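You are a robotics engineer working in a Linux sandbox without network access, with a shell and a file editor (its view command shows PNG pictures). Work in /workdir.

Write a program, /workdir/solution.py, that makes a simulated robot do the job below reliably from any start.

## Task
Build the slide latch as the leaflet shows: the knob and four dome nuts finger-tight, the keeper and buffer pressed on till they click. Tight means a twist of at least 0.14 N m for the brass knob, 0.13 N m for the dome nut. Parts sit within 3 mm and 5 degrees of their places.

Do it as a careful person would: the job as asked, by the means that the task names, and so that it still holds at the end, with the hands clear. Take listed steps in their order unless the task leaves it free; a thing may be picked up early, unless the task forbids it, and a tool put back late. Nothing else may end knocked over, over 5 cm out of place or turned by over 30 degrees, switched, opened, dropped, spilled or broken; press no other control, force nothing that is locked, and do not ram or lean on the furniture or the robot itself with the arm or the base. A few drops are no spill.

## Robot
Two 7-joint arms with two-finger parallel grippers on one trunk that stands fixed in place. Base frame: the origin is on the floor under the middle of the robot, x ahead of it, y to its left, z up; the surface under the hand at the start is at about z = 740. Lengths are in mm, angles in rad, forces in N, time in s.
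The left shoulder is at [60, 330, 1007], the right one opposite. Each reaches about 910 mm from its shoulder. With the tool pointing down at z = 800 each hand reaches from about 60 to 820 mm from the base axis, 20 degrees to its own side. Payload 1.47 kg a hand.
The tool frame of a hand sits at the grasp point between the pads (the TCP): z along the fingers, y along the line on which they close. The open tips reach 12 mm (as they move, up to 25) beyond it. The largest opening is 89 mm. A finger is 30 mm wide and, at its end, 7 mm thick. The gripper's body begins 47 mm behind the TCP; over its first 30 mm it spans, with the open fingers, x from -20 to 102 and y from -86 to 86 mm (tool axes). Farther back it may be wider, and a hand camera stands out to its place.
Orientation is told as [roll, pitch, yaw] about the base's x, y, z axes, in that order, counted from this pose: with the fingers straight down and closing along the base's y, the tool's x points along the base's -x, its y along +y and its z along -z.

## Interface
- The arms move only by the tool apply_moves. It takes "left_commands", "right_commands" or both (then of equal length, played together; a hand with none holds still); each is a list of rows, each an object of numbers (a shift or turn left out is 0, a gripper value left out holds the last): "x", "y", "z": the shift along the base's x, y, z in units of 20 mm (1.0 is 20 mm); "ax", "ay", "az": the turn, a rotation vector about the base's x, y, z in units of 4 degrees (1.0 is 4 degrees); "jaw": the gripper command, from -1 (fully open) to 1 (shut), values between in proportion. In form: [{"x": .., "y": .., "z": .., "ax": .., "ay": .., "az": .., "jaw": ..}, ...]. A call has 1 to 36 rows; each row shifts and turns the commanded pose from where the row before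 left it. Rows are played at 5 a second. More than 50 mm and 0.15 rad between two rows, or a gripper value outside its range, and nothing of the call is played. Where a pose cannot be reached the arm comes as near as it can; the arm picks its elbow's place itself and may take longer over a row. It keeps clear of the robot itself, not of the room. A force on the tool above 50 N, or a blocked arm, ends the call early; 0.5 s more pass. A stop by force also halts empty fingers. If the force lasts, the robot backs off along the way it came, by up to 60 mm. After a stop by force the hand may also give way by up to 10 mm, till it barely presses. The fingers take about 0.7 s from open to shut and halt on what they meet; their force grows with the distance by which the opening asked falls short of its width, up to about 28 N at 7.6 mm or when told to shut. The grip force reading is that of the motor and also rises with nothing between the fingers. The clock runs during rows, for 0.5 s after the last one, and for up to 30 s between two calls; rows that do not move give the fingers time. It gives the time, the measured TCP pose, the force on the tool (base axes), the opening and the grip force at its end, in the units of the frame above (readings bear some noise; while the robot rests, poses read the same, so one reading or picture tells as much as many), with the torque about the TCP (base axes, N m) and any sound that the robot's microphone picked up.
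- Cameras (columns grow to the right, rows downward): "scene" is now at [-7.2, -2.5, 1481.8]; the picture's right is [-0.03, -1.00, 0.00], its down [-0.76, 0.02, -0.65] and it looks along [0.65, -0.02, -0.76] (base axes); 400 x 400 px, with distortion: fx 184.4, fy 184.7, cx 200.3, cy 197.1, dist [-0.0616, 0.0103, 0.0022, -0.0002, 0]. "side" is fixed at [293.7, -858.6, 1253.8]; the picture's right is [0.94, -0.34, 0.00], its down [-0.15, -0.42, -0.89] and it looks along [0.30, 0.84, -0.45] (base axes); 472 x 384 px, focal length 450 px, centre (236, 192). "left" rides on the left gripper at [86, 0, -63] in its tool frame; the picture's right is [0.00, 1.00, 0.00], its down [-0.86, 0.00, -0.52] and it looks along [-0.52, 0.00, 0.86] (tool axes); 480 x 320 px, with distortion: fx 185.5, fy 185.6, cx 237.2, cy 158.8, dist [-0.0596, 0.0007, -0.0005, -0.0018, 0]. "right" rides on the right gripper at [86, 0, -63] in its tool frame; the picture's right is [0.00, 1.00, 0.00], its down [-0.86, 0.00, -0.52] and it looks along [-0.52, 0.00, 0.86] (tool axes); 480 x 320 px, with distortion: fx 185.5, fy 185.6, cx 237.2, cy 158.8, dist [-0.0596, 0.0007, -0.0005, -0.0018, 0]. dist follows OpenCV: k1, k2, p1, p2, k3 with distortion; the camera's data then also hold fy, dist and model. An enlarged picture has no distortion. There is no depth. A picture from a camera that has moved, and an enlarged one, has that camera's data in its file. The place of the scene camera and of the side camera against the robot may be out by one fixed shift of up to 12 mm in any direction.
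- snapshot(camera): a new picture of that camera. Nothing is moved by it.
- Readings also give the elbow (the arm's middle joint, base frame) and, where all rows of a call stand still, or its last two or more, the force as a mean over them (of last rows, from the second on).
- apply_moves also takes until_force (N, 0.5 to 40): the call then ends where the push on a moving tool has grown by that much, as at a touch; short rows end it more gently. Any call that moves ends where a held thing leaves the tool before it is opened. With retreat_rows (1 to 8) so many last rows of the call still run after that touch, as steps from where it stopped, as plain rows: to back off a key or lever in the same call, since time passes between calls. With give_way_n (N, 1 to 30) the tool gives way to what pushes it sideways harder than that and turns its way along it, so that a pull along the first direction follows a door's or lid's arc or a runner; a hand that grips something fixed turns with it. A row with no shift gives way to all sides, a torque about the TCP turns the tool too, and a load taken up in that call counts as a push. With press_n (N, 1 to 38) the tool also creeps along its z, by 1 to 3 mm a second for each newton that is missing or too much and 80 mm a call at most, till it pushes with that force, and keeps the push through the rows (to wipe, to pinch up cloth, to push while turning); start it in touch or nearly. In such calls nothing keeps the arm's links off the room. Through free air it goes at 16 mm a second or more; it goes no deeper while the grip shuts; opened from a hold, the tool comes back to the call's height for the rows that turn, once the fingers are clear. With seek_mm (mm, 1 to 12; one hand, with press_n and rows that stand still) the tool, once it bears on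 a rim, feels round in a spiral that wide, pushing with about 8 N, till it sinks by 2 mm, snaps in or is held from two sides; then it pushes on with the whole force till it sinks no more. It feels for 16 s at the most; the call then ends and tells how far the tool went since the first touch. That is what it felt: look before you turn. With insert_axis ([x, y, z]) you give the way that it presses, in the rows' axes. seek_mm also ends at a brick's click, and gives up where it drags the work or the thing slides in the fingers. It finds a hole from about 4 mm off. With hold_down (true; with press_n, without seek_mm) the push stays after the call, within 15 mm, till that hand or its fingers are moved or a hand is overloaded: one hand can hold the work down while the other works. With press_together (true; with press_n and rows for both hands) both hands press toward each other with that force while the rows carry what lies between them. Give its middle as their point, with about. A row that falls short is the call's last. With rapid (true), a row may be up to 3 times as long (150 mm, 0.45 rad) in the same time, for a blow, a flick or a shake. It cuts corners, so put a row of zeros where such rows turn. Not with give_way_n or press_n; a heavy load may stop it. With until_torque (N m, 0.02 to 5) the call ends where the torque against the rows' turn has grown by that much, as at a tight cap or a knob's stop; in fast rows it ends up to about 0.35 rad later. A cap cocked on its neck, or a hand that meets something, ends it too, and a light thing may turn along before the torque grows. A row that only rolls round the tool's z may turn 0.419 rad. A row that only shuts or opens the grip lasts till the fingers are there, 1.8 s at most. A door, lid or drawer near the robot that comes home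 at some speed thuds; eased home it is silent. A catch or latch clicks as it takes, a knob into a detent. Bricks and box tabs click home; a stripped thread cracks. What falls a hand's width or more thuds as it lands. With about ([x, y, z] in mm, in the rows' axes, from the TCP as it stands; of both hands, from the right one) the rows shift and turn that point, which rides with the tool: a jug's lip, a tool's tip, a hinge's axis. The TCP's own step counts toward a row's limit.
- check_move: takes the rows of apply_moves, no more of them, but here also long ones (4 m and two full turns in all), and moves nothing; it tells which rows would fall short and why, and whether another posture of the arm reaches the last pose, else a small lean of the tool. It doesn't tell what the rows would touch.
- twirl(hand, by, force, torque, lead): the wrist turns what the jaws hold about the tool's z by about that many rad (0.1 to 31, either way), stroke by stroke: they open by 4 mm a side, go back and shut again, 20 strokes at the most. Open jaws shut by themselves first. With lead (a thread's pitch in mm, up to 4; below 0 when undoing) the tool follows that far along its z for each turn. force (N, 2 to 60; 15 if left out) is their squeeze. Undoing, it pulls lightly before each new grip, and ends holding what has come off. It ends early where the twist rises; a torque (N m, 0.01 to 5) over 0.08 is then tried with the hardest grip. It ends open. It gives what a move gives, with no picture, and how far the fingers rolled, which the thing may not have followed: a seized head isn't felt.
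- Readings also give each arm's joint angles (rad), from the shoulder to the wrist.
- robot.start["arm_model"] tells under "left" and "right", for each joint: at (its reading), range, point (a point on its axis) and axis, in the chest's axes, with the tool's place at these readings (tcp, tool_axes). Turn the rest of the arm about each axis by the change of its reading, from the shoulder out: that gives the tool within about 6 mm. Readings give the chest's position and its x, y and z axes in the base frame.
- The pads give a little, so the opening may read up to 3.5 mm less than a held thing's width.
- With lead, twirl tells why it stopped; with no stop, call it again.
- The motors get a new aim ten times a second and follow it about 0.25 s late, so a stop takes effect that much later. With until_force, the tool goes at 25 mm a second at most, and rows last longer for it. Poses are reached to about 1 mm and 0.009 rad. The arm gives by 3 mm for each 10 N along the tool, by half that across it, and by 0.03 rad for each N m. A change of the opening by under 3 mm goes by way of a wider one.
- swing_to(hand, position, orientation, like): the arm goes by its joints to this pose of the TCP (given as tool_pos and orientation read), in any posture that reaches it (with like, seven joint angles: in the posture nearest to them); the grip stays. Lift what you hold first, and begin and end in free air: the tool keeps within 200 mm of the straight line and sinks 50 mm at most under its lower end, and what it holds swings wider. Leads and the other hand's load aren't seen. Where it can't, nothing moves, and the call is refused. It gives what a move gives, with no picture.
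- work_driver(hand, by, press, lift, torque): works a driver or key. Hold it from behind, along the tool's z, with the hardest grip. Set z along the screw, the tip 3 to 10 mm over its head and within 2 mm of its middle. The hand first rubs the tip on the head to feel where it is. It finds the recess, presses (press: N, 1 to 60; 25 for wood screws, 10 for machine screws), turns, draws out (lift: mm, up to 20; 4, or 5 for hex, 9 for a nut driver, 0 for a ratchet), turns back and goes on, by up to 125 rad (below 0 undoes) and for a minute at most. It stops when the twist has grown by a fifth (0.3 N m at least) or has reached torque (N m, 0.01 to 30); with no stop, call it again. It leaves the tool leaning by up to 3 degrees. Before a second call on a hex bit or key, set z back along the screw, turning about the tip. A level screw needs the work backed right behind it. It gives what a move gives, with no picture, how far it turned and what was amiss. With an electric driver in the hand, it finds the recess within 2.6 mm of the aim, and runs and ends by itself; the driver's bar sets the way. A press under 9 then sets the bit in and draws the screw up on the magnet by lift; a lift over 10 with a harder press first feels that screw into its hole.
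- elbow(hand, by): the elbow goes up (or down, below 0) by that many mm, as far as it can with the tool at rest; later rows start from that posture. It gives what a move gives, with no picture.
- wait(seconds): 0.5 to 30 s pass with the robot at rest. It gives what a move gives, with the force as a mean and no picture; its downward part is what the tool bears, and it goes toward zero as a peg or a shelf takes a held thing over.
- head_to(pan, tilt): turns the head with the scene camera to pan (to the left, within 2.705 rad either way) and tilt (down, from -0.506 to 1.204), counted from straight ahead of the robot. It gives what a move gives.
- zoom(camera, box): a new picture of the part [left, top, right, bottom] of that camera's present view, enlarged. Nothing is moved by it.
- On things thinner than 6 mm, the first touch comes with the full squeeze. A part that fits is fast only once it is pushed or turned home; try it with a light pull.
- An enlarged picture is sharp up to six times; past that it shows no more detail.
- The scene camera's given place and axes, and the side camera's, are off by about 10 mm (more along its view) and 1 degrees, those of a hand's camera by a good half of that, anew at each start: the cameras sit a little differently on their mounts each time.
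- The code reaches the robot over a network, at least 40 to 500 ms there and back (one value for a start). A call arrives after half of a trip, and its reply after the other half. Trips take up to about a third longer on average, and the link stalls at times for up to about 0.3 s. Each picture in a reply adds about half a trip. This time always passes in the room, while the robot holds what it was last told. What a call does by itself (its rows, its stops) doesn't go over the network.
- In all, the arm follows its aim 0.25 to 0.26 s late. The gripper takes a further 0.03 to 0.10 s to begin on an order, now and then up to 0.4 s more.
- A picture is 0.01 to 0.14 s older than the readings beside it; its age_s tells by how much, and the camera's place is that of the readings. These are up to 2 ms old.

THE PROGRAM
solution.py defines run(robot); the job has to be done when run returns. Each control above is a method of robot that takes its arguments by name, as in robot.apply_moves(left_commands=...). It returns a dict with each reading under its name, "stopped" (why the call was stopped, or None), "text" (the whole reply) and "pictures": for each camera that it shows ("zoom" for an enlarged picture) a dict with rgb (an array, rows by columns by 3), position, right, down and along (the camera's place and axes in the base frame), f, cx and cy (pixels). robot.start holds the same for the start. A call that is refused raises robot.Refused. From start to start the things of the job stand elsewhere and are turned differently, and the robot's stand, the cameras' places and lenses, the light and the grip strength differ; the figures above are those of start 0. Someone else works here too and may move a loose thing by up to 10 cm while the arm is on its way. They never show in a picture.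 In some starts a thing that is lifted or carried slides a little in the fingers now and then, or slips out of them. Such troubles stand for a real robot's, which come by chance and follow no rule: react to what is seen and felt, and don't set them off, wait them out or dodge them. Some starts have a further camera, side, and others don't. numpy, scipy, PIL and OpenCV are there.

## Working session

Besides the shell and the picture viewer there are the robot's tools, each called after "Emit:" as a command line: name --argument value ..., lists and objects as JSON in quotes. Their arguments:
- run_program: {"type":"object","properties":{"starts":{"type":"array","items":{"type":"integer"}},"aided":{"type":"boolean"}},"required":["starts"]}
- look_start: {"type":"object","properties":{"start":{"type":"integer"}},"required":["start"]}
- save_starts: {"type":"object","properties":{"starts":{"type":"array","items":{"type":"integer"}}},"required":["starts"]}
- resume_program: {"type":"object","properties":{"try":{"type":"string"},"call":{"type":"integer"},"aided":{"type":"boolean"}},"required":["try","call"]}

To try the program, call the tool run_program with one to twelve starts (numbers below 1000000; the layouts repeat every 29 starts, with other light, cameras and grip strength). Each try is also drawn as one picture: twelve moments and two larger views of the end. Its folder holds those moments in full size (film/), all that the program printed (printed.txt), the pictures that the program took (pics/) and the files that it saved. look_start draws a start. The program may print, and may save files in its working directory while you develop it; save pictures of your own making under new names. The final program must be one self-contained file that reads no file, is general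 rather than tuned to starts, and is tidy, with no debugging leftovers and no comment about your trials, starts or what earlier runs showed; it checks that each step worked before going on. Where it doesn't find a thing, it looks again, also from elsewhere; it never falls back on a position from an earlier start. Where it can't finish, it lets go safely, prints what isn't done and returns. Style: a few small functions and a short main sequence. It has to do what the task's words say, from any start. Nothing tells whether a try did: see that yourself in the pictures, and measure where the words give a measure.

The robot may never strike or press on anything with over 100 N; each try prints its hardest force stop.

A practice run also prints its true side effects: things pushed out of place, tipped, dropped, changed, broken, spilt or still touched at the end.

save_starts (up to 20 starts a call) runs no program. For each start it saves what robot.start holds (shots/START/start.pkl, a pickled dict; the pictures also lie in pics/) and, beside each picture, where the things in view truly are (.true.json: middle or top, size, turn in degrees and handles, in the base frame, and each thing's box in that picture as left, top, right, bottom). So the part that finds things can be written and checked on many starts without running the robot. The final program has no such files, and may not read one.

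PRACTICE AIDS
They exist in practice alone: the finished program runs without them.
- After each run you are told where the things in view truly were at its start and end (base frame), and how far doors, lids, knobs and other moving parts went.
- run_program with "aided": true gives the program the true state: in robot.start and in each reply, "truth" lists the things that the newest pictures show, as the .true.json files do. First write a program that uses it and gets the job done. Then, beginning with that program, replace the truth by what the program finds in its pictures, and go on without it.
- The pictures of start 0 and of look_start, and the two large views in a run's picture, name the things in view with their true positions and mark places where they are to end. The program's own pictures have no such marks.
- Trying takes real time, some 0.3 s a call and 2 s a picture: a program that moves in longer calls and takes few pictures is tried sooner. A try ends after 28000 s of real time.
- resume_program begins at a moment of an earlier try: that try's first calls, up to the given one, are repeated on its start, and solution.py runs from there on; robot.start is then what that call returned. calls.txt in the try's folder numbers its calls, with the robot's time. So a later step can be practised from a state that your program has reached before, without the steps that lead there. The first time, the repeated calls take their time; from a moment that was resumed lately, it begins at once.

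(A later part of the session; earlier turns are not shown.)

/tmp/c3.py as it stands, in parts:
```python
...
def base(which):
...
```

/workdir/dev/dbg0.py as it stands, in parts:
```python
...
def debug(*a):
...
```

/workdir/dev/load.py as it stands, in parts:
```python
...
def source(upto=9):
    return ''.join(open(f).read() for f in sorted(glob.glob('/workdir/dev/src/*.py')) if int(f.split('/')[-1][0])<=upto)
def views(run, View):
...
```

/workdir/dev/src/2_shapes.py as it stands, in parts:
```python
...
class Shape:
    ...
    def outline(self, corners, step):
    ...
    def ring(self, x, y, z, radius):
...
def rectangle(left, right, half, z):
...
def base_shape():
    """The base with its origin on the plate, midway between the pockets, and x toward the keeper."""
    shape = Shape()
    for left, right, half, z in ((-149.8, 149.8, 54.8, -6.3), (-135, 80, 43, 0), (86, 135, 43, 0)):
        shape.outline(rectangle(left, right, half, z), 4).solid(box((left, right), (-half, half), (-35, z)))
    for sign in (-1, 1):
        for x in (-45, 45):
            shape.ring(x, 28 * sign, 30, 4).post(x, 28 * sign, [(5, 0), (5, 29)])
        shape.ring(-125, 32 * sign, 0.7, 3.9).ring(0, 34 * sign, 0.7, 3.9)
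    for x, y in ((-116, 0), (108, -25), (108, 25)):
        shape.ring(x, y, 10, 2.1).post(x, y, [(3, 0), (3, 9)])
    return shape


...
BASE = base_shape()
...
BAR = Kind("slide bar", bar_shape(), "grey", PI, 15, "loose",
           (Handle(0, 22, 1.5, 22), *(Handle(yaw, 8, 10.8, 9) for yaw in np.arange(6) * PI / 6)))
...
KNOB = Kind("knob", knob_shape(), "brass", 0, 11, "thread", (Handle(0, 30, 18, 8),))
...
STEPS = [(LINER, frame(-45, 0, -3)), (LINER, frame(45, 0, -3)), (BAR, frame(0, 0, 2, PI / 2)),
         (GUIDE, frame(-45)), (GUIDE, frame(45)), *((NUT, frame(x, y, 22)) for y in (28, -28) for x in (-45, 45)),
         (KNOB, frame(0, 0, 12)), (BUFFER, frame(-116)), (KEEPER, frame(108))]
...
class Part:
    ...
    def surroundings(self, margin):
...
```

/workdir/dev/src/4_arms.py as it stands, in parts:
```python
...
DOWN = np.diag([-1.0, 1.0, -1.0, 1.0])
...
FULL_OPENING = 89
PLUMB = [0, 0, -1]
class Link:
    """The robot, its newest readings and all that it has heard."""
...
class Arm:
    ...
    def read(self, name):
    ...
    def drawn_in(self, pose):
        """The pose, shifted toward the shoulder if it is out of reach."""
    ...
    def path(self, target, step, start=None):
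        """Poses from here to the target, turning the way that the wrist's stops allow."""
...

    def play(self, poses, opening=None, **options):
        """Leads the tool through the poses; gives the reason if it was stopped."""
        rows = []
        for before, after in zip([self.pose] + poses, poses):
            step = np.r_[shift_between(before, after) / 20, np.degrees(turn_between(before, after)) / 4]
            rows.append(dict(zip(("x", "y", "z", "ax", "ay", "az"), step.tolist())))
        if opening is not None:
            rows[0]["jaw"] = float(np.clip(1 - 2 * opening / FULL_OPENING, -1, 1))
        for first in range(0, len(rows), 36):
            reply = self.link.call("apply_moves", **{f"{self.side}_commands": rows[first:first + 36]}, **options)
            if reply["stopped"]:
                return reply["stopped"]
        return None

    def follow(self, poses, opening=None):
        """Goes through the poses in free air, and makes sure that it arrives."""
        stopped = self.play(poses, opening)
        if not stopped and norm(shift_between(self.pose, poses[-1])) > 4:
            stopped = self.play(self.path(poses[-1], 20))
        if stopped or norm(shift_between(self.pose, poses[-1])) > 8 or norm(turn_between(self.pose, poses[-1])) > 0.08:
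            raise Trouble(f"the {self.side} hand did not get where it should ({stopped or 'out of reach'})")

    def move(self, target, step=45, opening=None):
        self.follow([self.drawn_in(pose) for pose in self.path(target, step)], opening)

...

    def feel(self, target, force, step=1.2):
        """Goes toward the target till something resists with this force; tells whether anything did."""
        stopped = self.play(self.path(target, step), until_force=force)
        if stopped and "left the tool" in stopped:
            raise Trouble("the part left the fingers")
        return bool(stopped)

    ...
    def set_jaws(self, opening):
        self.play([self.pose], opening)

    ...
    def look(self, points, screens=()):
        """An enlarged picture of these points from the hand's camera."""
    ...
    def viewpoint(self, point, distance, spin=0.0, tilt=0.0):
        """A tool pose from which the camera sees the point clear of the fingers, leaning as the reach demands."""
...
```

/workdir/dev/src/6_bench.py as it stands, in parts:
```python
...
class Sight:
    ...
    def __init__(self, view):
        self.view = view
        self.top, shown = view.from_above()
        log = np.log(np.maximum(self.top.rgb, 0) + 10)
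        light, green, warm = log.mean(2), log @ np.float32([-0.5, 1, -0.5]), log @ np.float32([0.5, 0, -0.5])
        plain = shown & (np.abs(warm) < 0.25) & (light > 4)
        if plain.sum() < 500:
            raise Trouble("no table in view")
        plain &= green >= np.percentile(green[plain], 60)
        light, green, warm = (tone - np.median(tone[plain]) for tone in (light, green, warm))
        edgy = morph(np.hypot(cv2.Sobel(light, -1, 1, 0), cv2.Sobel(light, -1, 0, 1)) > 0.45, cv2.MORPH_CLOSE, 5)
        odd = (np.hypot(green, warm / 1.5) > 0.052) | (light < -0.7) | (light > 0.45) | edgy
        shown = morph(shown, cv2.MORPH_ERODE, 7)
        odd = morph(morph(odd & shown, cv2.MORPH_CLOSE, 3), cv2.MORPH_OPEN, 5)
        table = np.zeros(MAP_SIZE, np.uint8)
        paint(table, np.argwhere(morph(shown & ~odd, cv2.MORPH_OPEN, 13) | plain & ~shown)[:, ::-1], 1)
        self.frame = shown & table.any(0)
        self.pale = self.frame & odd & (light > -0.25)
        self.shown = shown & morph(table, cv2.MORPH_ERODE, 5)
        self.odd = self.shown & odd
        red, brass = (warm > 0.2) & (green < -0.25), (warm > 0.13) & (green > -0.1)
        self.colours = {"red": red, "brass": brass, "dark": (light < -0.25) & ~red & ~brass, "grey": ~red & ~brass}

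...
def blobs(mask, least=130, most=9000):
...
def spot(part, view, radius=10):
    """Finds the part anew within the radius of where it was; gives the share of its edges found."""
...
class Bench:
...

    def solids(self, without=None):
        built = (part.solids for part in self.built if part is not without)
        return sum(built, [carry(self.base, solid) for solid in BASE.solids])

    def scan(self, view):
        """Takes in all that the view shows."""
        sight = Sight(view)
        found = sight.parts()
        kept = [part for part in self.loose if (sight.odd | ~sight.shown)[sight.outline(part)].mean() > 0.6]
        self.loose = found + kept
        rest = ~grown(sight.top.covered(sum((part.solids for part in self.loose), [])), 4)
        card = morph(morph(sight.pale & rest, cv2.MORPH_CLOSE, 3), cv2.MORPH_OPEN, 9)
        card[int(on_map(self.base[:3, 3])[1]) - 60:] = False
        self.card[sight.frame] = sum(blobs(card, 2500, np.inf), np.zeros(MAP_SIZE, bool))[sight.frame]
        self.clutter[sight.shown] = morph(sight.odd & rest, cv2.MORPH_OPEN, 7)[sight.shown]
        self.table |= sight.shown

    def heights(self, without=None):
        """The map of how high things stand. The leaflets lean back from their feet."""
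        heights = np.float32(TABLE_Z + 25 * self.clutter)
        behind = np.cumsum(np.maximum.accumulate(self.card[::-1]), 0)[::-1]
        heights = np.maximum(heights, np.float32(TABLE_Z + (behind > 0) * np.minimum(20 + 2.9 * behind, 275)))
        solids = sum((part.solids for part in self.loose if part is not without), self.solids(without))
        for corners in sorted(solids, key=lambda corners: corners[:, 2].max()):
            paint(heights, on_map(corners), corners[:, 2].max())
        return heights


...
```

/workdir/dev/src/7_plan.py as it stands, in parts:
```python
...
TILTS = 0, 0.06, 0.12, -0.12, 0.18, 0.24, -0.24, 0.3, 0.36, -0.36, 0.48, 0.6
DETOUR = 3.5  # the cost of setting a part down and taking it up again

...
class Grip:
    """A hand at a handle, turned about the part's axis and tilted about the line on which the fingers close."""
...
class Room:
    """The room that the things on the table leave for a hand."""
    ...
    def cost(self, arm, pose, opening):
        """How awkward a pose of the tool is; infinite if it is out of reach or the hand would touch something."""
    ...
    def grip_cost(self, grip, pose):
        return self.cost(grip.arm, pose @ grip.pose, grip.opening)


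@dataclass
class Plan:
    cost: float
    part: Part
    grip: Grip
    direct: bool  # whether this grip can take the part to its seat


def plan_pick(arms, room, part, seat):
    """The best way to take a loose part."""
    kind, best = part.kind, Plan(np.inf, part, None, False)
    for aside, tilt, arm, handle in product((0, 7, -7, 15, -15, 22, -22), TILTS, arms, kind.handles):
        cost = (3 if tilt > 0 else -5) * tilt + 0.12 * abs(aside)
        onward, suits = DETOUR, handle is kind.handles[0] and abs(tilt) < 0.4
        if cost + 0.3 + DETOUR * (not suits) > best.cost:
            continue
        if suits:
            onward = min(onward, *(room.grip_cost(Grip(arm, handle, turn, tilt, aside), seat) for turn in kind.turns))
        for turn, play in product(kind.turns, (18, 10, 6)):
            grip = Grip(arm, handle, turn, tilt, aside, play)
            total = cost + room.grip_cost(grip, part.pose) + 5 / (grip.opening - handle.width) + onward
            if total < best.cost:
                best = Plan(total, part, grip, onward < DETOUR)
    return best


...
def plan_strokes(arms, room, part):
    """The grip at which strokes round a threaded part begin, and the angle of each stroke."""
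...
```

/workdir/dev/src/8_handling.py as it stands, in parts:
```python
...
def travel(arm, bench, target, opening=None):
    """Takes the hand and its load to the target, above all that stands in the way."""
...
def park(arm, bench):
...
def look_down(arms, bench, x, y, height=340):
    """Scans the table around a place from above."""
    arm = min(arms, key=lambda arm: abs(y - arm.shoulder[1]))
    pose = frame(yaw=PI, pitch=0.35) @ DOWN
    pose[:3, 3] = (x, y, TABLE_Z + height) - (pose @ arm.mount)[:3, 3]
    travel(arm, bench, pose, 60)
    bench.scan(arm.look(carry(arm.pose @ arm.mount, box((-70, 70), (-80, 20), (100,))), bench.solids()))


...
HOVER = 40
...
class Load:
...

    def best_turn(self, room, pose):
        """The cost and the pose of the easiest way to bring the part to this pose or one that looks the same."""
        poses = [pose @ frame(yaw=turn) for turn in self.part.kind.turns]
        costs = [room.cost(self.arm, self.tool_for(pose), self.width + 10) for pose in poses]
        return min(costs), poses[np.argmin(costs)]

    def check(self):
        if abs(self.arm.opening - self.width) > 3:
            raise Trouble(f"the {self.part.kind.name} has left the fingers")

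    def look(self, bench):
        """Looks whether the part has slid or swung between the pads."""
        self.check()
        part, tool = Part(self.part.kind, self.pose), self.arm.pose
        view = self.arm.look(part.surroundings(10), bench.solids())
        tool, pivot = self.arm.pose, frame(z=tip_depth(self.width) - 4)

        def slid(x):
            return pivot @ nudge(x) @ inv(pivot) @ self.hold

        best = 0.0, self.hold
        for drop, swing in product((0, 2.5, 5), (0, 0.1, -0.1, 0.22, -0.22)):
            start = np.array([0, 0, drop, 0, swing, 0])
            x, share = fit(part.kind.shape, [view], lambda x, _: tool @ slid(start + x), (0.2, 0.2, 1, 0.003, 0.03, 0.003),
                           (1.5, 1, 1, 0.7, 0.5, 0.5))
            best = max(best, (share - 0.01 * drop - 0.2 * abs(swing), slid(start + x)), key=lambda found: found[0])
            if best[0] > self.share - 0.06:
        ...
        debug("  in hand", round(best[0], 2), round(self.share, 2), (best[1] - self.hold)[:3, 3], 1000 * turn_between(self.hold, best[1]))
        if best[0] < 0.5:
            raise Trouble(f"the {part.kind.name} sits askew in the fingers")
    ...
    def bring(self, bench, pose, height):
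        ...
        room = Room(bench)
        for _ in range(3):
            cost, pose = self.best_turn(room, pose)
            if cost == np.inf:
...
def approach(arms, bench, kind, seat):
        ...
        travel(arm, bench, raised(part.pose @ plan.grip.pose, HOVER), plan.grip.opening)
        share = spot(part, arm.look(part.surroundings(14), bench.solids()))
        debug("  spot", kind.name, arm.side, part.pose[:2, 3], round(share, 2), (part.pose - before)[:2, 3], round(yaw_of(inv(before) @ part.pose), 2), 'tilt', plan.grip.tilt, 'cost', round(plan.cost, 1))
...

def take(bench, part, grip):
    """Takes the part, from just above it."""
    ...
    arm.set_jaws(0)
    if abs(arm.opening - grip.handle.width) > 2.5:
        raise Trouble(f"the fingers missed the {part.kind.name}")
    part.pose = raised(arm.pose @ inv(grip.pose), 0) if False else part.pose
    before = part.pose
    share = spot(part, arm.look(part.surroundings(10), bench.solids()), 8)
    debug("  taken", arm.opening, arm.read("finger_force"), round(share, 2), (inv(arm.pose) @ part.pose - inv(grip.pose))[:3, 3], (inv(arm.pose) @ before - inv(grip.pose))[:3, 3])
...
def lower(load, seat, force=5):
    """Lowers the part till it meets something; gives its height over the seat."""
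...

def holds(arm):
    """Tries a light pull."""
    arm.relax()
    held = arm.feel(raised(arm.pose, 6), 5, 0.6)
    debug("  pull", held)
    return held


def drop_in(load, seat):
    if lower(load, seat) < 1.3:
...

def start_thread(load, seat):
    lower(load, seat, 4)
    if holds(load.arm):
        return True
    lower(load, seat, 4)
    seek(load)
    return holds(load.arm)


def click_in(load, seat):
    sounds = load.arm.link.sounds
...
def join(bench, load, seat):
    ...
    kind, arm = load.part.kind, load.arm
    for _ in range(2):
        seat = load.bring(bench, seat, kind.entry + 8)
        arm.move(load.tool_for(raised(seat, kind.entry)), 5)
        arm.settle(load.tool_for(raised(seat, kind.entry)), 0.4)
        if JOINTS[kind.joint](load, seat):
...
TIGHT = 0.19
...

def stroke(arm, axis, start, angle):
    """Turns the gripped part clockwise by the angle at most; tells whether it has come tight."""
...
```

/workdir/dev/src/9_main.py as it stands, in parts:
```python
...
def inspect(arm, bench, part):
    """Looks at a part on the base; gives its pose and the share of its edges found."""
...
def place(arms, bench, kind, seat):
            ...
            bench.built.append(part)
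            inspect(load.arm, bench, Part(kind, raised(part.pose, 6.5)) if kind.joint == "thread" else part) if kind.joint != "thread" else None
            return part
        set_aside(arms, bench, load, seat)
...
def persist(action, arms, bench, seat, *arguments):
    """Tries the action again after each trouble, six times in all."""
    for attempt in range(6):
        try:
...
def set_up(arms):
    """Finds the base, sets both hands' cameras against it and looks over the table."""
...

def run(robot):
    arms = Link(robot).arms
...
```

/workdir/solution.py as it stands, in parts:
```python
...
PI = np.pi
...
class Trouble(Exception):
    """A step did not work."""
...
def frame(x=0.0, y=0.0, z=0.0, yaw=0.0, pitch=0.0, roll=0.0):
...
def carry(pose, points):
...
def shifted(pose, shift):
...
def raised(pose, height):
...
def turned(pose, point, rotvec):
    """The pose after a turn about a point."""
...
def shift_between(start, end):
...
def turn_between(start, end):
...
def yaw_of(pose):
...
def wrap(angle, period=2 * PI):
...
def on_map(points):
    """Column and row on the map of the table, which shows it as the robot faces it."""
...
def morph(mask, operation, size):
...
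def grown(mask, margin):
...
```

View /tmp/m.png

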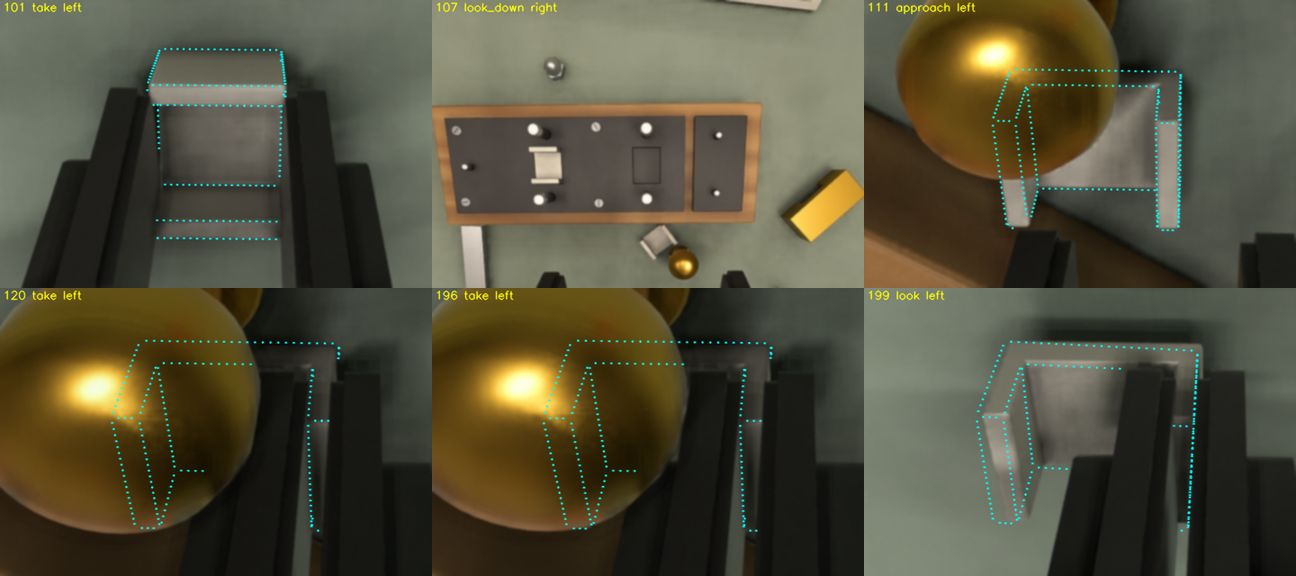

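```bash
cd /workdir; python3 - <<'E'
import re
def edit(p, *pairs):
    p='/workdir/dev/src/'+p; s=open(p).read()
    for a,b in pairs:
        if isinstance(a,tuple):
            i=s.index(a[0]); j=s.index(a[1],i) if a[1] else len(s); s=s[:i]+b+s[j:]
        else:
            assert a in s,(p,a); s=s.replace(a,b)
    open(p,'w').write(s)
open('/workdir/dev/ed.py','w').write('''def edit(p, *pairs):
    p='/workdir/dev/src/'+p; s=open(p).read()
    for a,b in pairs:
        if isinstance(a,tuple):
            i=s.index(a[0]); j=s.index(a[1],i) if a[1] else len(s); s=s[:i]+b+s[j:]
        else:
            assert a in s,(p,a); s=s.replace(a,b)
    open(p,'w').write(s)
''')
edit('2_shapes.py',
 ('((-149.8, 149.8, 54.8, -6.3), (-135, 80, 43, 0), (86, 135, 43, 0))','((-149.8, 149.8, 54.8, -6.3), (-135, 80, 43, 0), (86, 135, 43, 0))'),
 ('shape.outline(rectangle(left, right, half, z), 4)','shape.outline(rectangle(left, right, half, z - 0.6), 4)'),
 ('shape.ring(x, 28 * sign, 30, 4)','shape.ring(x, 28 * sign, 29.4, 4)'),
 ('32 * sign, 0.7, 3.9).ring(0, 34 * sign, 0.7, 3.9)','32 * sign, 0.1, 3.9).ring(0, 34 * sign, 0.1, 3.9)'),
 ('shape.ring(x, y, 10, 2.1)','shape.ring(x, y, 9.4, 2.1)'))
edit('4_arms.py',
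 (('    def play(self','        for first in'),'''    def play(self, steps, **options):
        """Plays the steps, each a pose of the tool or an opening of the jaws; gives the reason if it was stopped."""
        rows, pose = [], self.pose
        for step in steps:
            if np.isscalar(step):
                rows.append({"jaw": float(np.clip(1 - 2 * step / FULL_OPENING, -1, 1))})
            else:
                move = np.r_[shift_between(pose, step) / 20, np.degrees(turn_between(pose, step)) / 4]
                rows.append(dict(zip(("x", "y", "z", "ax", "ay", "az"), move.tolist())))
                pose = step
'''),
 (('    def follow(self','        if not stopped and'),'''    def follow(self, poses, opening=None):
        """Goes through the poses in free air, and makes sure that it arrives."""
        stopped = self.play(poses if opening is None or abs(opening - self.opening) < 1.5 else [opening] + poses)
'''),
 (('    def move(self','    def feel('),'''    def move(self, target, step=45):
        self.follow([self.drawn_in(pose) for pose in self.path(target, step)])

    def settle(self, target, tolerance):
        """Works off what is left of the way to the target."""
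        for gain in (1, 0.8, 0.7, 0.6, 0.6):
            shift, turn = shift_between(self.pose, target), turn_between(self.pose, target)
            if norm(shift * (1, 1, 0.7)) < tolerance and norm(turn) < 0.014:
                break
            self.follow([turned(shifted(self.pose, gain * shift), self.pose[:3, 3], gain * turn)])

'''),
 ('self.play([self.pose], opening)','self.play([opening])'))
edit('6_bench.py',
 (('    def solids(self, without','    def scan('),'''    def fixed(self, without=None):
        """The solids of the base and of what is built on it."""
        built = (part.solids for part in self.built if part is not without)
        return sum(built, [carry(self.base, solid) for solid in BASE.solids])

    def solids(self, without=None):
        return sum((part.solids for part in self.loose if part is not without), self.fixed(without))

'''),
 ('''        solids = sum((part.solids for part in self.loose if part is not without), self.solids(without))
        for corners in sorted(solids,''','''        for corners in sorted(self.solids(without),'''),
 (('        card = morph(morph(sight.pale','        self.clutter[sight'),'''        card = morph(morph(sight.pale & rest, cv2.MORPH_CLOSE, 3), cv2.MORPH_OPEN, 9)
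        card[int(on_map(self.base[:3, 3])[1]) - 60:] = False
        self.card[sight.frame] = False
        for blob in blobs(card, 2000, np.inf):
            self.card |= blob & (grown(blob, 3) & sight.beyond).any()
'''),
 ('        self.pale = ','        self.beyond = ~np.maximum.accumulate(shown)\n        self.pale = '))
edit('7_plan.py',
 ('''        return self.cost(grip.arm, pose @ grip.pose, grip.opening)
''','''        return self.cost(grip.arm, pose @ grip.pose, grip.opening)

    def best_turn(self, arm, kind, hold, width, pose):
        """Of all poses of a held part that serve as well as this one, the easiest to bring it to: (cost, pose)."""
        threaded = kind.joint == "thread"
        poses = [pose @ frame(yaw=turn) for turn in (np.arange(12) * FIRST_TURN if threaded else kind.turns)]
        costs = np.array([self.cost(arm, pose @ inv(hold), width + 10) for pose in poses])
        costs = np.maximum(costs, np.roll(costs, threaded))
        return costs.min(), poses[costs.argmin()]
'''),
 ('DETOUR = 3.5','FIRST_TURN = PI / 6  # by which a thread is started\nDETOUR = 3.5'),
 ('''            onward = min(onward, *(room.grip_cost(Grip(arm, handle, turn, tilt, aside), seat) for turn in kind.turns))
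''','''            hold = inv(Grip(arm, handle, 0, tilt, aside).pose)
            onward = min(onward, room.best_turn(arm, kind, hold, handle.width, seat)[0])
'''))
edit('8_handling.py',
 ('(100,))), bench.solids()))','(100,))), bench.fixed()))'),
 (('    def best_turn(self','    def check('),'''    def best_turn(self, room, pose):
        return room.best_turn(self.arm, self.part.kind, self.hold, self.width, pose)

'''),
 ('share - 0.01 * drop - 0.2 * abs(swing), slid','share - 0.06 * start.any() - 0.01 * drop - 0.3 * abs(swing), slid'),
 ('if best[0] < 0.5:','if best[0] < min(0.5, 0.7 * self.share):'),
 ('part.surroundings(14), bench.solids())','part.surroundings(14), bench.solids(part))'),
 ("    part.pose = raised(arm.pose @ inv(grip.pose), 0) if False else part.pose\n",""),
 ('spot(part, arm.look(part.surroundings(10), bench.solids()), 8)','spot(part, arm.look(part.surroundings(10), bench.solids(part)), 8)'),
 (('def holds(arm)','def drop_in'),'''def holds(arm):
    """Tries a light pull."""
    push = max(0.0, arm.read("contact_force")[2])
    held = arm.feel(raised(arm.pose, 6 + 0.3 * push), 5.5 + push, 0.6)
    debug("  pull", held, push)
    return held


'''),
 (('def start_thread','def click_in'),'''def start_thread(load, seat):
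    lower(load, seat, 4)
    turns = [turned(load.arm.pose, load.pose[:3, 3], (0, 0, -turn)) for turn in np.linspace(0, FIRST_TURN, 6)]
    load.arm.play(turns, press_n=4, insert_axis=PLUMB)
    debug("  turned", (load.pose - seat)[:3, 3], load.arm.read("contact_force"))
    return holds(load.arm)


'''),
 ('''    for _ in range(2):
        seat = load.bring''','''    for _ in range(3):
        seat = load.bring'''),
 ('kind.entry)), 0.4)','kind.entry)), 0.6)'),
 (('def stroke(arm',None),'''class Stroke:
    """A hand's way round the axis of a threaded part."""

    def __init__(self, grip, part, angle):
        self.grip, self.arm, self.angle = grip, grip.arm, angle
        self.axis, self.start = part.pose[:3, 3], part.pose @ grip.pose

    @property
    def done(self):
        return wrap(yaw_of(self.start @ DOWN) - yaw_of(self.arm.pose @ DOWN) - self.angle / 2) + self.angle / 2

    def arc(self, end, step):
        turns = np.linspace(self.done, end, int(abs(end - self.done) / step) + 2)[1:]
        return [turned(self.start, self.axis, (0, 0, -turn)) for turn in turns]

    def twist(self):
        """The torque in N m with which the hand tightens the part."""
        lever = (self.arm.pose[:3, 3] - self.axis) / 1000
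        return (self.arm.read("ft_torque") + np.cross(lever, self.arm.read("contact_force")))[2]

    def regrip(self):
        self.arm.play(self.arc(0, 0.35) + [self.start] * 2 + [0], rapid=True)

    def turn(self):
        """Turns the part to the end of the stroke, or till it is tight, and lets go; tells whether it is tight."""
        for _ in range(4):
            way = self.arc(self.angle, 0.3)
            if not self.arm.play(way + way[-1:] * 2 + [self.grip.opening], until_torque=0.15, rapid=True):
                return False
            tight = self.creep()
            if tight or self.done > self.angle - 0.05:
                break
        self.arm.set_jaws(self.grip.opening)
        return tight

    def creep(self):
        """Turns on bit by bit while the twist grows; tells whether it has got up to TIGHT."""
        twists = []
        while self.done < self.angle + 0.5 and len(twists) < 16 and (len(twists) < 5 or np.mean(twists[-3:]) > 0.04):
            self.arm.play(self.arc(self.done + 0.045, 1))
            twists.append(self.twist())
            if len(twists) > 2 and np.mean(twists[-3:]) > TIGHT:
                debug("  creep", round(self.done, 2), np.array(twists), self.arm.opening)
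                return True
        debug("  creep in vain", round(self.done, 2), np.array(twists), self.arm.opening)
        return False


def tighten(arms, bench, part):
    """Runs a started nut or knob down its thread, stroke by stroke, till it is tight."""
    grip, angle = plan_strokes(arms, Room(bench, part), part)
    arm, stroke = grip.arm, Stroke(grip, part, angle)
    debug("  strokes", arm.side, grip.tilt, round(np.degrees(angle)))
    travel(arm, bench, raised(stroke.start, HOVER), grip.opening)
    close_on(arm, stroke.start)
    for count in range(int(7 * 2 * PI / angle)):
        if abs(arm.opening - grip.handle.width) > 3.2:
            raise Trouble(f"the fingers missed the {part.kind.name}")
        debug("    stroke", count, arm.opening, arm.read("contact_force"), (arm.pose - stroke.start)[:3, 3])
        tight = stroke.turn()
        part.pose = frame(*stroke.axis, yaw_of(arm.pose @ inv(grip.pose)))
        if tight:
            debug("  tight after", round((count * angle + stroke.done) / 2 / PI, 2), "turns")
            arm.move(raised(arm.pose, HOVER), 15)
            return arm
        stroke.regrip()
    raise Trouble(f"the {part.kind.name} does not come tight")
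'''),
 (('def take(bench','    if abs(arm.opening - grip.handle.width) > 2.5'),'''def close_on(arm, target):
    """Lowers the open hand from just above the target, and shuts it there."""
    arm.settle(raised(target, min(HOVER, arm.pose[2, 3] - target[2, 3])), 1.2)
    if arm.feel(raised(target, 2), 5, 3):
        raise Trouble("something is in the fingers' way")
    arm.settle(target, 0.8)
    arm.set_jaws(0)


def take(bench, part, grip):
    """Takes the part, from just above it."""
    arm = grip.arm
    close_on(arm, part.pose @ grip.pose)
'''))
edit('9_main.py',
 ('''            inspect(load.arm, bench, Part(kind, raised(part.pose, 6.5)) if kind.joint == "thread" else part) if kind.joint != "thread" else None
''','''            if kind.joint != "thread":
                inspect(load.arm, bench, part)
'''),
 (('def run(robot)',None),'''def stud_seat(arms, bench, seat):
    """The knob's seat, moved along with the bar as that lies now."""
    bar = next(part for part in bench.built if part.kind is BAR)
    arm = min(arms, key=lambda arm: abs(seat[1, 3] - arm.shoulder[1]))
    travel(arm, bench, arm.viewpoint(seat[:3, 3], 170))
    view = arm.look(bar.surroundings(15), bench.solids(bar))
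    before = bar.pose
    share = spot(bar, view, 25)
    debug("  bar", round(share, 2), (bar.pose - before)[:3, 3])
    along = (inv(seat) @ bar.pose)[0, 3]
    bar.pose = shifted(before, shift_between(before, seat @ frame(along)) * (1, 1, 0))
    return seat @ frame(along)


def run(robot):
    arms = Link(robot).arms
    bench = set_up(arms)
    try:
        for kind, seat in STEPS:
            seat = bench.base @ seat
            debug("STEP", kind.name, seat[:2, 3], "t", arms[0].link.state["clock"])
            if kind is KNOB:
                seat = stud_seat(arms, bench, seat)
            part = persist(place, arms, bench, seat, kind, seat)
            if kind.joint == "thread":
                inspect(persist(tighten, arms, bench, seat, part), bench, part)
    except Trouble as trouble:
        print(trouble)
    for arm in arms:
        park(arm, bench)
'''))
E
grep -n "range(6)" dev/src/9_main.py; sed -i 's/for attempt in range(6)/for attempt in range(4)/' dev/src/9_main.py
sed -i 's/if VERBOSE or not str(a\[0\]).startswith(.    .):/if VERBOSE or not str(a[0]).startswith("    ?"):/' dev/dbg0.py; cat dev/dbg0.py
python3 dev/t4.py | cut -c1-300; python3 dev/t_plan.py | head -14; dev/build.sh 9 dev/dbg0.py; python3 -m pyflakes solution.py 2>/dev/null | head
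```

```text
43:    for attempt in range(6):
VERBOSE = False
def debug(*a):
    if VERBOSE or not str(a[0]).startswith("    ?"):
        print(f'[{len(REC.log)}]' if 'REC' in globals() else '', *a)
006_start0 3.4 [('guide', 1.7), ('slide bar', 2.2), ('liner', 2.6), ('guide', 0.7), ('dome nut', 1.5), ('buffer', 0.6), ('liner', 0.7), ('dome nut', 2.0), ('knob', 0.7), ('keeper', 1.1), ('dome nut', 0.7), ('dome nut', 1.4)]
006_start3 2.9 [('liner', 1.2), ('keeper', 0.5), ('guide', 0.7), ('guide', 0.9), ('dome nut', 1.4), ('dome nut', 2.4), ('slide bar', 0.5), ('liner', 1.1), ('dome nut', 3.6), ('buffer', 0.4), ('knob', 1.5), ('dome nut', 2.5)]
006_start7 3.7 [('dome nut', 0.7), ('guide', 0.5), ('liner', 1.0), ('guide', 0.1), ('liner', 0.8), ('dome nut', 4.1), ('dome nut', 1.4), ('buffer', 0.9), ('dome nut', 1.6), ('knob', 1.7), ('keeper', 0.5)]
006_start9 3.0 [('guide', 0.9), ('slide bar', 0.9), ('liner', 1.1), ('guide', 0.3), ('dome nut', 2.6), ('dome nut', 1.0), ('liner', 0.7), ('buffer', 0.7), ('keeper', 0.7), ('dome nut', 2.9), ('dome nut', 2.2)]
006_start0 (675.0, -80.0)
  liner [495. -69.] right tilt 0 open 42 cost 0.7 direct True 0.1s
  liner [613. 223.] left tilt 0.3 open 42 cost 1.9 direct True 0.1s
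  slide bar [533.  64.] right tilt 0 open 40 cost 0.7 direct True 0.1s
  guide [469. 253.] left tilt 0.06 open 42 cost 0.9 direct True 0.1s
  guide [717. 259.] left tilt 0.36 open 42 cost 1.9 direct True 0.1s
  dome nut [ 455. -375.] right tilt 0.06 open 35 cost 0.8 direct True 0.4s strokes right 0.12 120 0.1s
  dome nut [ 531. -269.] right tilt 0 open 35 cost 0.5 direct True 0.4s strokes right 0 180 0.1s
  dome nut [ 738. -402.] right tilt 0 open 35 cost 0.7 direct True 0.3s strokes right 0 180 0.1s
  dome nut [768. -38.] right tilt 0.36 open 35 cost 2.4 direct True 0.3s strokes right 0 180 0.1s
  knob [ 579. -161.] right tilt 0 open 48 cost 0.5 direct True 0.1s strokes right 0 240 0.1s
  buffer [ 500. -150.] left tilt 0 open 38 cost 0.8 direct True 0.1s
  keeper [ 635. -303.] right tilt 0 open 52 cost 0.5 direct True 0.0s
006_start3 (525.0, -80.0)Traceback (most recent call last):
  File "/workdir/dev/t_plan.py", line 24, in <module>
    s=f"  {kind.name} {p.part.pose[:2,3].round()} {g.arm.side} tilt {g.tilt} open {g.opening} cost {p.cost:.1f} direct {p.direct} {time.time()-t:.1f}s"
                                                   ^^^^^
AttributeError: 'NoneType' object has no attribute 'arm'
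```

```bash
cd /workdir && ls dev dev/src runs | head -150 && wc -l dev/src/* && nproc && free -g
```

```text
dev:
build.sh
dbg0.py
debug.py
e1.py
e2.py
e3.py
e4.py
e5.py
e6.py
ed.py
heard.py
lib0.py
load.py
mont.py
showlog.py
showviews.py
src
src_old
t4.py
t_mc.py
t_plan.py
t_truth.py
vis0.py
x0.py
x1.py

dev/src:
1_geometry.py
2_shapes.py
3_vision.py
4_arms.py
5_base.py
6_bench.py
7_plan.py
8_handling.py
9_main.py

runs:
002_start0
003_start0
004_start0
005_start0
006_start0
006_start3
006_start7
006_start9
007_start0
007_start3
007_start7
008_start3
009_start3
010_start3
011_start3
012_start3
013_start3
014_start3
015_start3
016_start3
017_start3
018_start3
019_start3
020_start3
021_start3
022_start0
022_start6
   90 dev/src/1_geometry.py
  210 dev/src/2_shapes.py
  178 dev/src/3_vision.py
  173 dev/src/4_arms.py
   60 dev/src/5_base.py
  158 dev/src/6_bench.py
  117 dev/src/7_plan.py
  340 dev/src/8_handling.py
   94 dev/src/9_main.py
 1420 total
2
               total        used        free      shared  buff/cache   available
Mem:               3           0           3           0           0           3
Swap:              0           0           0
```

```bash
cd /workdir && cat dev/src/1_* dev/src/2_*
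```

```text
"""Builds the slide latch: liners, bar, guides, dome nuts, knob, buffer and keeper.

Lengths are in mm and angles in rad. A pose is a 4 x 4 matrix in the robot's base frame.
A part's own frame lies in the middle of its underside, with z up.
"""
from dataclasses import dataclass
from functools import cached_property, lru_cache
from itertools import product

import cv2
import numpy as np
from numpy.linalg import inv, norm
from scipy import ndimage
from scipy.optimize import least_squares
from scipy.spatial import ConvexHull
from scipy.spatial.transform import Rotation

PI = np.pi
TABLE_Z = 740.0
PLATE_Z = TABLE_Z + 35


class Trouble(Exception):
    """A step did not work."""


# ---------------------------------------------------------------- geometry

def frame(x=0.0, y=0.0, z=0.0, yaw=0.0, pitch=0.0, roll=0.0):
    pose = np.eye(4)
    pose[:3, :3] = Rotation.from_euler("xyz", [roll, pitch, yaw]).as_matrix()
    pose[:3, 3] = x, y, z
    return pose


def nudge(step):
    """The pose for a shift and a rotation vector, six numbers in all."""
    pose = np.eye(4)
    pose[:3, :3] = Rotation.from_rotvec(step[3:6]).as_matrix()
    pose[:3, 3] = step[:3]
    return pose


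def carry(pose, points):
    return np.asarray(points, float) @ pose[:3, :3].T + pose[:3, 3]


def shifted(pose, shift):
    pose = pose.copy()
    pose[:3, 3] += shift
    return pose


def raised(pose, height):
    return shifted(pose, (0, 0, height))


def turned(pose, point, rotvec):
    """The pose after a turn about a point."""
    return nudge(np.r_[point, rotvec]) @ shifted(pose, -np.asarray(point))


def shift_between(start, end):
    return end[:3, 3] - start[:3, 3]


def turn_between(start, end):
    return Rotation.from_matrix(end[:3, :3] @ start[:3, :3].T).as_rotvec()


def yaw_of(pose):
    return np.arctan2(pose[1, 0] - pose[0, 1], pose[0, 0] + pose[1, 1])


def tilt_of(pose):
    return np.arccos(np.clip(pose[2, 2], -1, 1))


def wrap(angle, period=2 * PI):
    return (angle + period / 2) % period - period / 2


def box(xs, ys, zs):
    return np.array(list(product(xs, ys, zs)), float)


def lattice(corners, step):
    """Points that fill the box around these corners."""
    return box(*(np.linspace(low, high, int((high - low) / step) + 2)
                 for low, high in zip(corners.min(0), corners.max(0))))
# ---------------------------------------------------------------- shapes

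class Shape:
    """Points on a thing's sharp edges and round skin, and the convex solids that make up its body."""

    def __init__(self):
        self.points = np.zeros((0, 3))
        self.ways = np.zeros((0, 3))  # the tangent of an edge, the normal of the skin
        self.skin = np.zeros(0, bool)
        self.solids = []

    @cached_property
    def hulls(self):
        return [ConvexHull(corners).equations for corners in self.solids]

    def add(self, points, ways, skin=False):
        self.points = np.vstack([self.points, points])
        self.ways = np.vstack([self.ways, np.broadcast_to(ways, points.shape)])
        self.skin = np.r_[self.skin, np.full(len(points), skin)]
        return self

    def edges(self, starts, ends, step):
        for start, end in zip(starts, ends):
            length = norm(end - start)
            way = (end - start) / length
            self.add(start + np.linspace(1, length - 1, max(2, int(length / step)))[:, None] * way, way)
        return self

    def outline(self, corners, step):
        corners = np.array(corners, float)
        return self.edges(corners, np.roll(corners, 1, 0), step)

    def prism(self, section, depth, step):
        near = np.array(section, float)
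        return self.outline(near, step).outline(near + depth, step).edges(near, near + depth, step)

    def ring(self, x, y, z, radius):
        angle = np.linspace(0, 2 * PI, int(8 + 4 * radius), endpoint=False)
        cos, sin = np.cos(angle), np.sin(angle)
        return self.add(np.c_[x + radius * cos, y + radius * sin, z + 0 * angle], np.c_[-sin, cos, 0 * angle])

    def solid(self, corners):
        self.solids.append(np.array(corners, float))
        return self

    def post(self, x, y, profile):
        angle = np.linspace(0, 2 * PI, 16, endpoint=False)
        return self.solid([(x + r * np.cos(a), y + r * np.sin(a), z) for r, z in profile for a in angle])

    def lathe(self, profile):
        """A convex solid of revolution; the profile lists (radius, z) from below."""
        profile = np.array(profile, float)
        angle = np.linspace(0, 2 * PI, 96, endpoint=False)
        cos, sin = np.cos(angle), np.sin(angle)
        for (radius, z), slope in zip(profile, np.gradient(profile, axis=0)):
            out, up = slope / norm(slope)
            self.add(np.c_[radius * cos, radius * sin, z + 0 * cos], np.c_[up * cos, up * sin, 0 * cos - out], True)
        return self.post(0, 0, np.vstack([profile[:-1:3], profile[-1]]))


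def rectangle(left, right, half, z):
    return [(left, -half, z), (right, -half, z), (right, half, z), (left, half, z)]


def channel_shape(length, outer, inner, back, web, lips, step):
    """A U-section along x: its back, the inner face of its web and its lips lie at these heights."""
    side = [(outer, back), (outer, lips), (inner, lips), (inner, web)]
    section = [(-length / 2, y, z) for y, z in side] + [(-length / 2, -y, z) for y, z in side[::-1]]
    shape, ends = Shape().prism(section, (length, 0, 0), step), (-length / 2, length / 2)
    for sign in (-1, 1):
        shape.solid(box(ends, (sign * inner, sign * outer), (back, lips)))
    return shape.solid(box(ends, (-outer, outer), (back, web)))


def liner_shape():
    return channel_shape(23.9, 15.45, 11.65, 0.1, 5, 15.9, 1.2)


def guide_shape():
    return channel_shape(23.7, 39.9, 16.2, 21.8, 13.3, 0.2, 2).ring(0, 28, 21.8, 5.8).ring(0, -28, 21.8, 5.8)


def keeper_shape():
    return channel_shape(33.8, 34.9, 13.5, 21.9, 14.4, 0.1, 2)


def bar_shape():
    shape = Shape().prism(rectangle(-10.9, 10.9, 84.9, 0.2), (0, 0, 9.7), 2.5).ring(0, 0, 16.3, 2.9)
    return shape.solid(box((-11, 11), (-85, 85), (0, 10))).post(0, 0, [(3.6, 10), (3.6, 15.5)])


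def nut_shape():
    hexagon = np.array([(9.8 * np.cos(a), 9.8 * np.sin(a), 0.1) for a in np.arange(1, 12, 2) * PI / 6])
    shape = Shape().prism(hexagon, (0, 0, 8.2), 1.2).solid(np.vstack([hexagon, hexagon + (0, 0, 8.2)]))
    return shape.lathe([(7.9 * np.cos(a), 10.3 + 8.5 * np.sin(a)) for a in np.linspace(-0.2, 1.4, 17)])


def knob_shape():
    radii = [9.4, 11.6, 13.0, 13.9, 14.5, 14.8, 14.9, 14.95, 15, 15, 14.95, 14.85, 14.65, 14.4, 14, 13.5, 12.9, 12,
             10.4, 7.3]
    shape = Shape().ring(0, 0, 0.1, 12.9).ring(0, 0, 8, 12.9).lathe([(13, z) for z in np.linspace(0.5, 7.5, 6)])
    return shape.lathe([(8, z) for z in np.linspace(8, 20, 7)]).lathe(np.c_[radii, np.arange(20.4, 40)])


def buffer_shape():
    shape = Shape().ring(0, 0, 0.1, 10).ring(0, 0, 15.9, 10).ring(0, 0, 17.9, 7.9)
    return shape.post(0, 0, [(10, 15.9), (7.9, 17.9)]).lathe([(10, z) for z in np.linspace(0.5, 15.9, 11)])


def base_shape():
    """The base with its origin on the plate, midway between the pockets, and x toward the keeper."""
    shape = Shape()
    for left, right, half, z in ((-149.8, 149.8, 54.8, -6.3), (-135, 80, 43, 0), (86, 135, 43, 0)):
        shape.outline(rectangle(left, right, half, z - 0.6), 4).solid(box((left, right), (-half, half), (-35, z)))
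    for sign in (-1, 1):
        for x in (-45, 45):
            shape.ring(x, 28 * sign, 29.4, 4).post(x, 28 * sign, [(5, 0), (5, 29)])
        shape.ring(-125, 32 * sign, 0.1, 3.9).ring(0, 34 * sign, 0.1, 3.9)
    for x, y in ((-116, 0), (108, -25), (108, 25)):
        shape.ring(x, y, 9.4, 2.1).post(x, y, [(3, 0), (3, 9)])
    return shape


def tip_depth(opening):
    """How far the finger tips reach beyond the TCP."""
    return np.interp(opening, (22, 36, 45, 67, 89), (25.2, 24.6, 23.7, 19.7, 12))


def finger_solids(opening, margin=0.0):
    """The pads, their backs and the knuckles, in the tool frame."""
    tip, inner = tip_depth(opening), opening / 2
    pieces = ((15, 0, 7, 0, 39), (9, 5, 12.5, 7, 45), (15, -1, 20, 38, 75))
    return [box((-half - margin, half + margin), (sign * (inner + near - margin), sign * (inner + far + margin)),
                (tip - low + margin, tip - high))
            for half, near, far, low, high in pieces for sign in (-1, 1)]


@lru_cache(None)
def hand_points(opening):
    """Points throughout the fingers, the gripper's body with its camera, and the wrist, in the tool frame."""
    fingers = [lattice(solid, step) for solid, step in zip(finger_solids(opening), (5, 5, 8, 8, 12, 12))]
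    body = [lattice(box((-20, 102), (-86, 86), (-47,)), 12), lattice(box((-50, 118), (-86, 86), (-80,)), 25),
            lattice(box((-65, 65), (-65, 65), (-120, -300)), 45)]
    return np.vstack(fingers + body)


@dataclass(frozen=True)
class Handle:
    """A way to take an upright part: across this direction and width, with the finger tips this high."""
    yaw: float
    width: float
    tips: float
    slack: float  # how far from the pads' middle the part may sit
    offset: float = 0.0  # how far from the part's middle the fingers meet


@dataclass(frozen=True, eq=False)
class Kind:
    """A sort of part. It looks the same after a turn by period; only its first handle suits its seat."""
    name: str
    shape: Shape
    colour: str
    period: float
    entry: float  # the height over its seat at which it is still clear of it
    joint: str
    handles: tuple

    @property
    def turns(self):
        return np.arange(0, 2 * PI - 0.01, self.period or PI / 6)

    @cached_property
    def bounds(self):
        corners = np.vstack(self.shape.solids)
        return box(*np.c_[corners.min(0), corners.max(0)])


BASE = base_shape()
LINER = Kind("liner", liner_shape(), "grey", PI, 7, "loose",
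             (Handle(0, 24, 5, 0), Handle(0, 24, 1.3, 14), Handle(PI / 2, 31, 2, 15), Handle(PI / 2, 4, 7, 14, 13.5)))
BAR = Kind("slide bar", bar_shape(), "grey", PI, 15, "loose",
           (Handle(0, 22, 1.5, 22), *(Handle(yaw, 8, 10.8, 9) for yaw in np.arange(6) * PI / 6)))
GUIDE = Kind("guide", guide_shape(), "dark", PI, 34, "loose", (Handle(0, 24, 14, 22), Handle(PI / 2, 80, 4, 15)))
NUT = Kind("dome nut", nut_shape(), "grey", PI / 3, 14, "thread",
           (Handle(0, 17, 1.3, 10), *(Handle(yaw, 18.5, 1.3, 11) for yaw in (-PI / 12, PI / 12, PI / 6))))
KNOB = Kind("knob", knob_shape(), "brass", 0, 11, "thread", (Handle(0, 30, 18, 8),))
BUFFER = Kind("buffer", buffer_shape(), "red", 0, 14, "snap", (Handle(0, 20, 3, 10),))
KEEPER = Kind("keeper", keeper_shape(), "brass", PI, 14, "snap", (Handle(0, 34, 13.5, 15), Handle(PI / 2, 70, 4, 15)))
KINDS = LINER, BAR, GUIDE, NUT, KNOB, BUFFER, KEEPER

STEPS = [(LINER, frame(-45, 0, -3)), (LINER, frame(45, 0, -3)), (BAR, frame(0, 0, 2, PI / 2)),
         (GUIDE, frame(-45)), (GUIDE, frame(45)), *((NUT, frame(x, y, 22)) for y in (28, -28) for x in (-45, 45)),
         (KNOB, frame(0, 0, 12)), (BUFFER, frame(-116)), (KEEPER, frame(108))]


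@dataclass(eq=False)
class Part:
    kind: Kind
    pose: np.ndarray

    @property
    def solids(self):
        return [carry(self.pose, solid) for solid in self.kind.shape.solids]

    @property
    def middle(self):
        return carry(self.pose, self.kind.bounds.mean(0))

    def surroundings(self, margin):
        return carry(self.pose, self.kind.bounds + np.sign(self.kind.bounds) * (margin, margin, 0))
```

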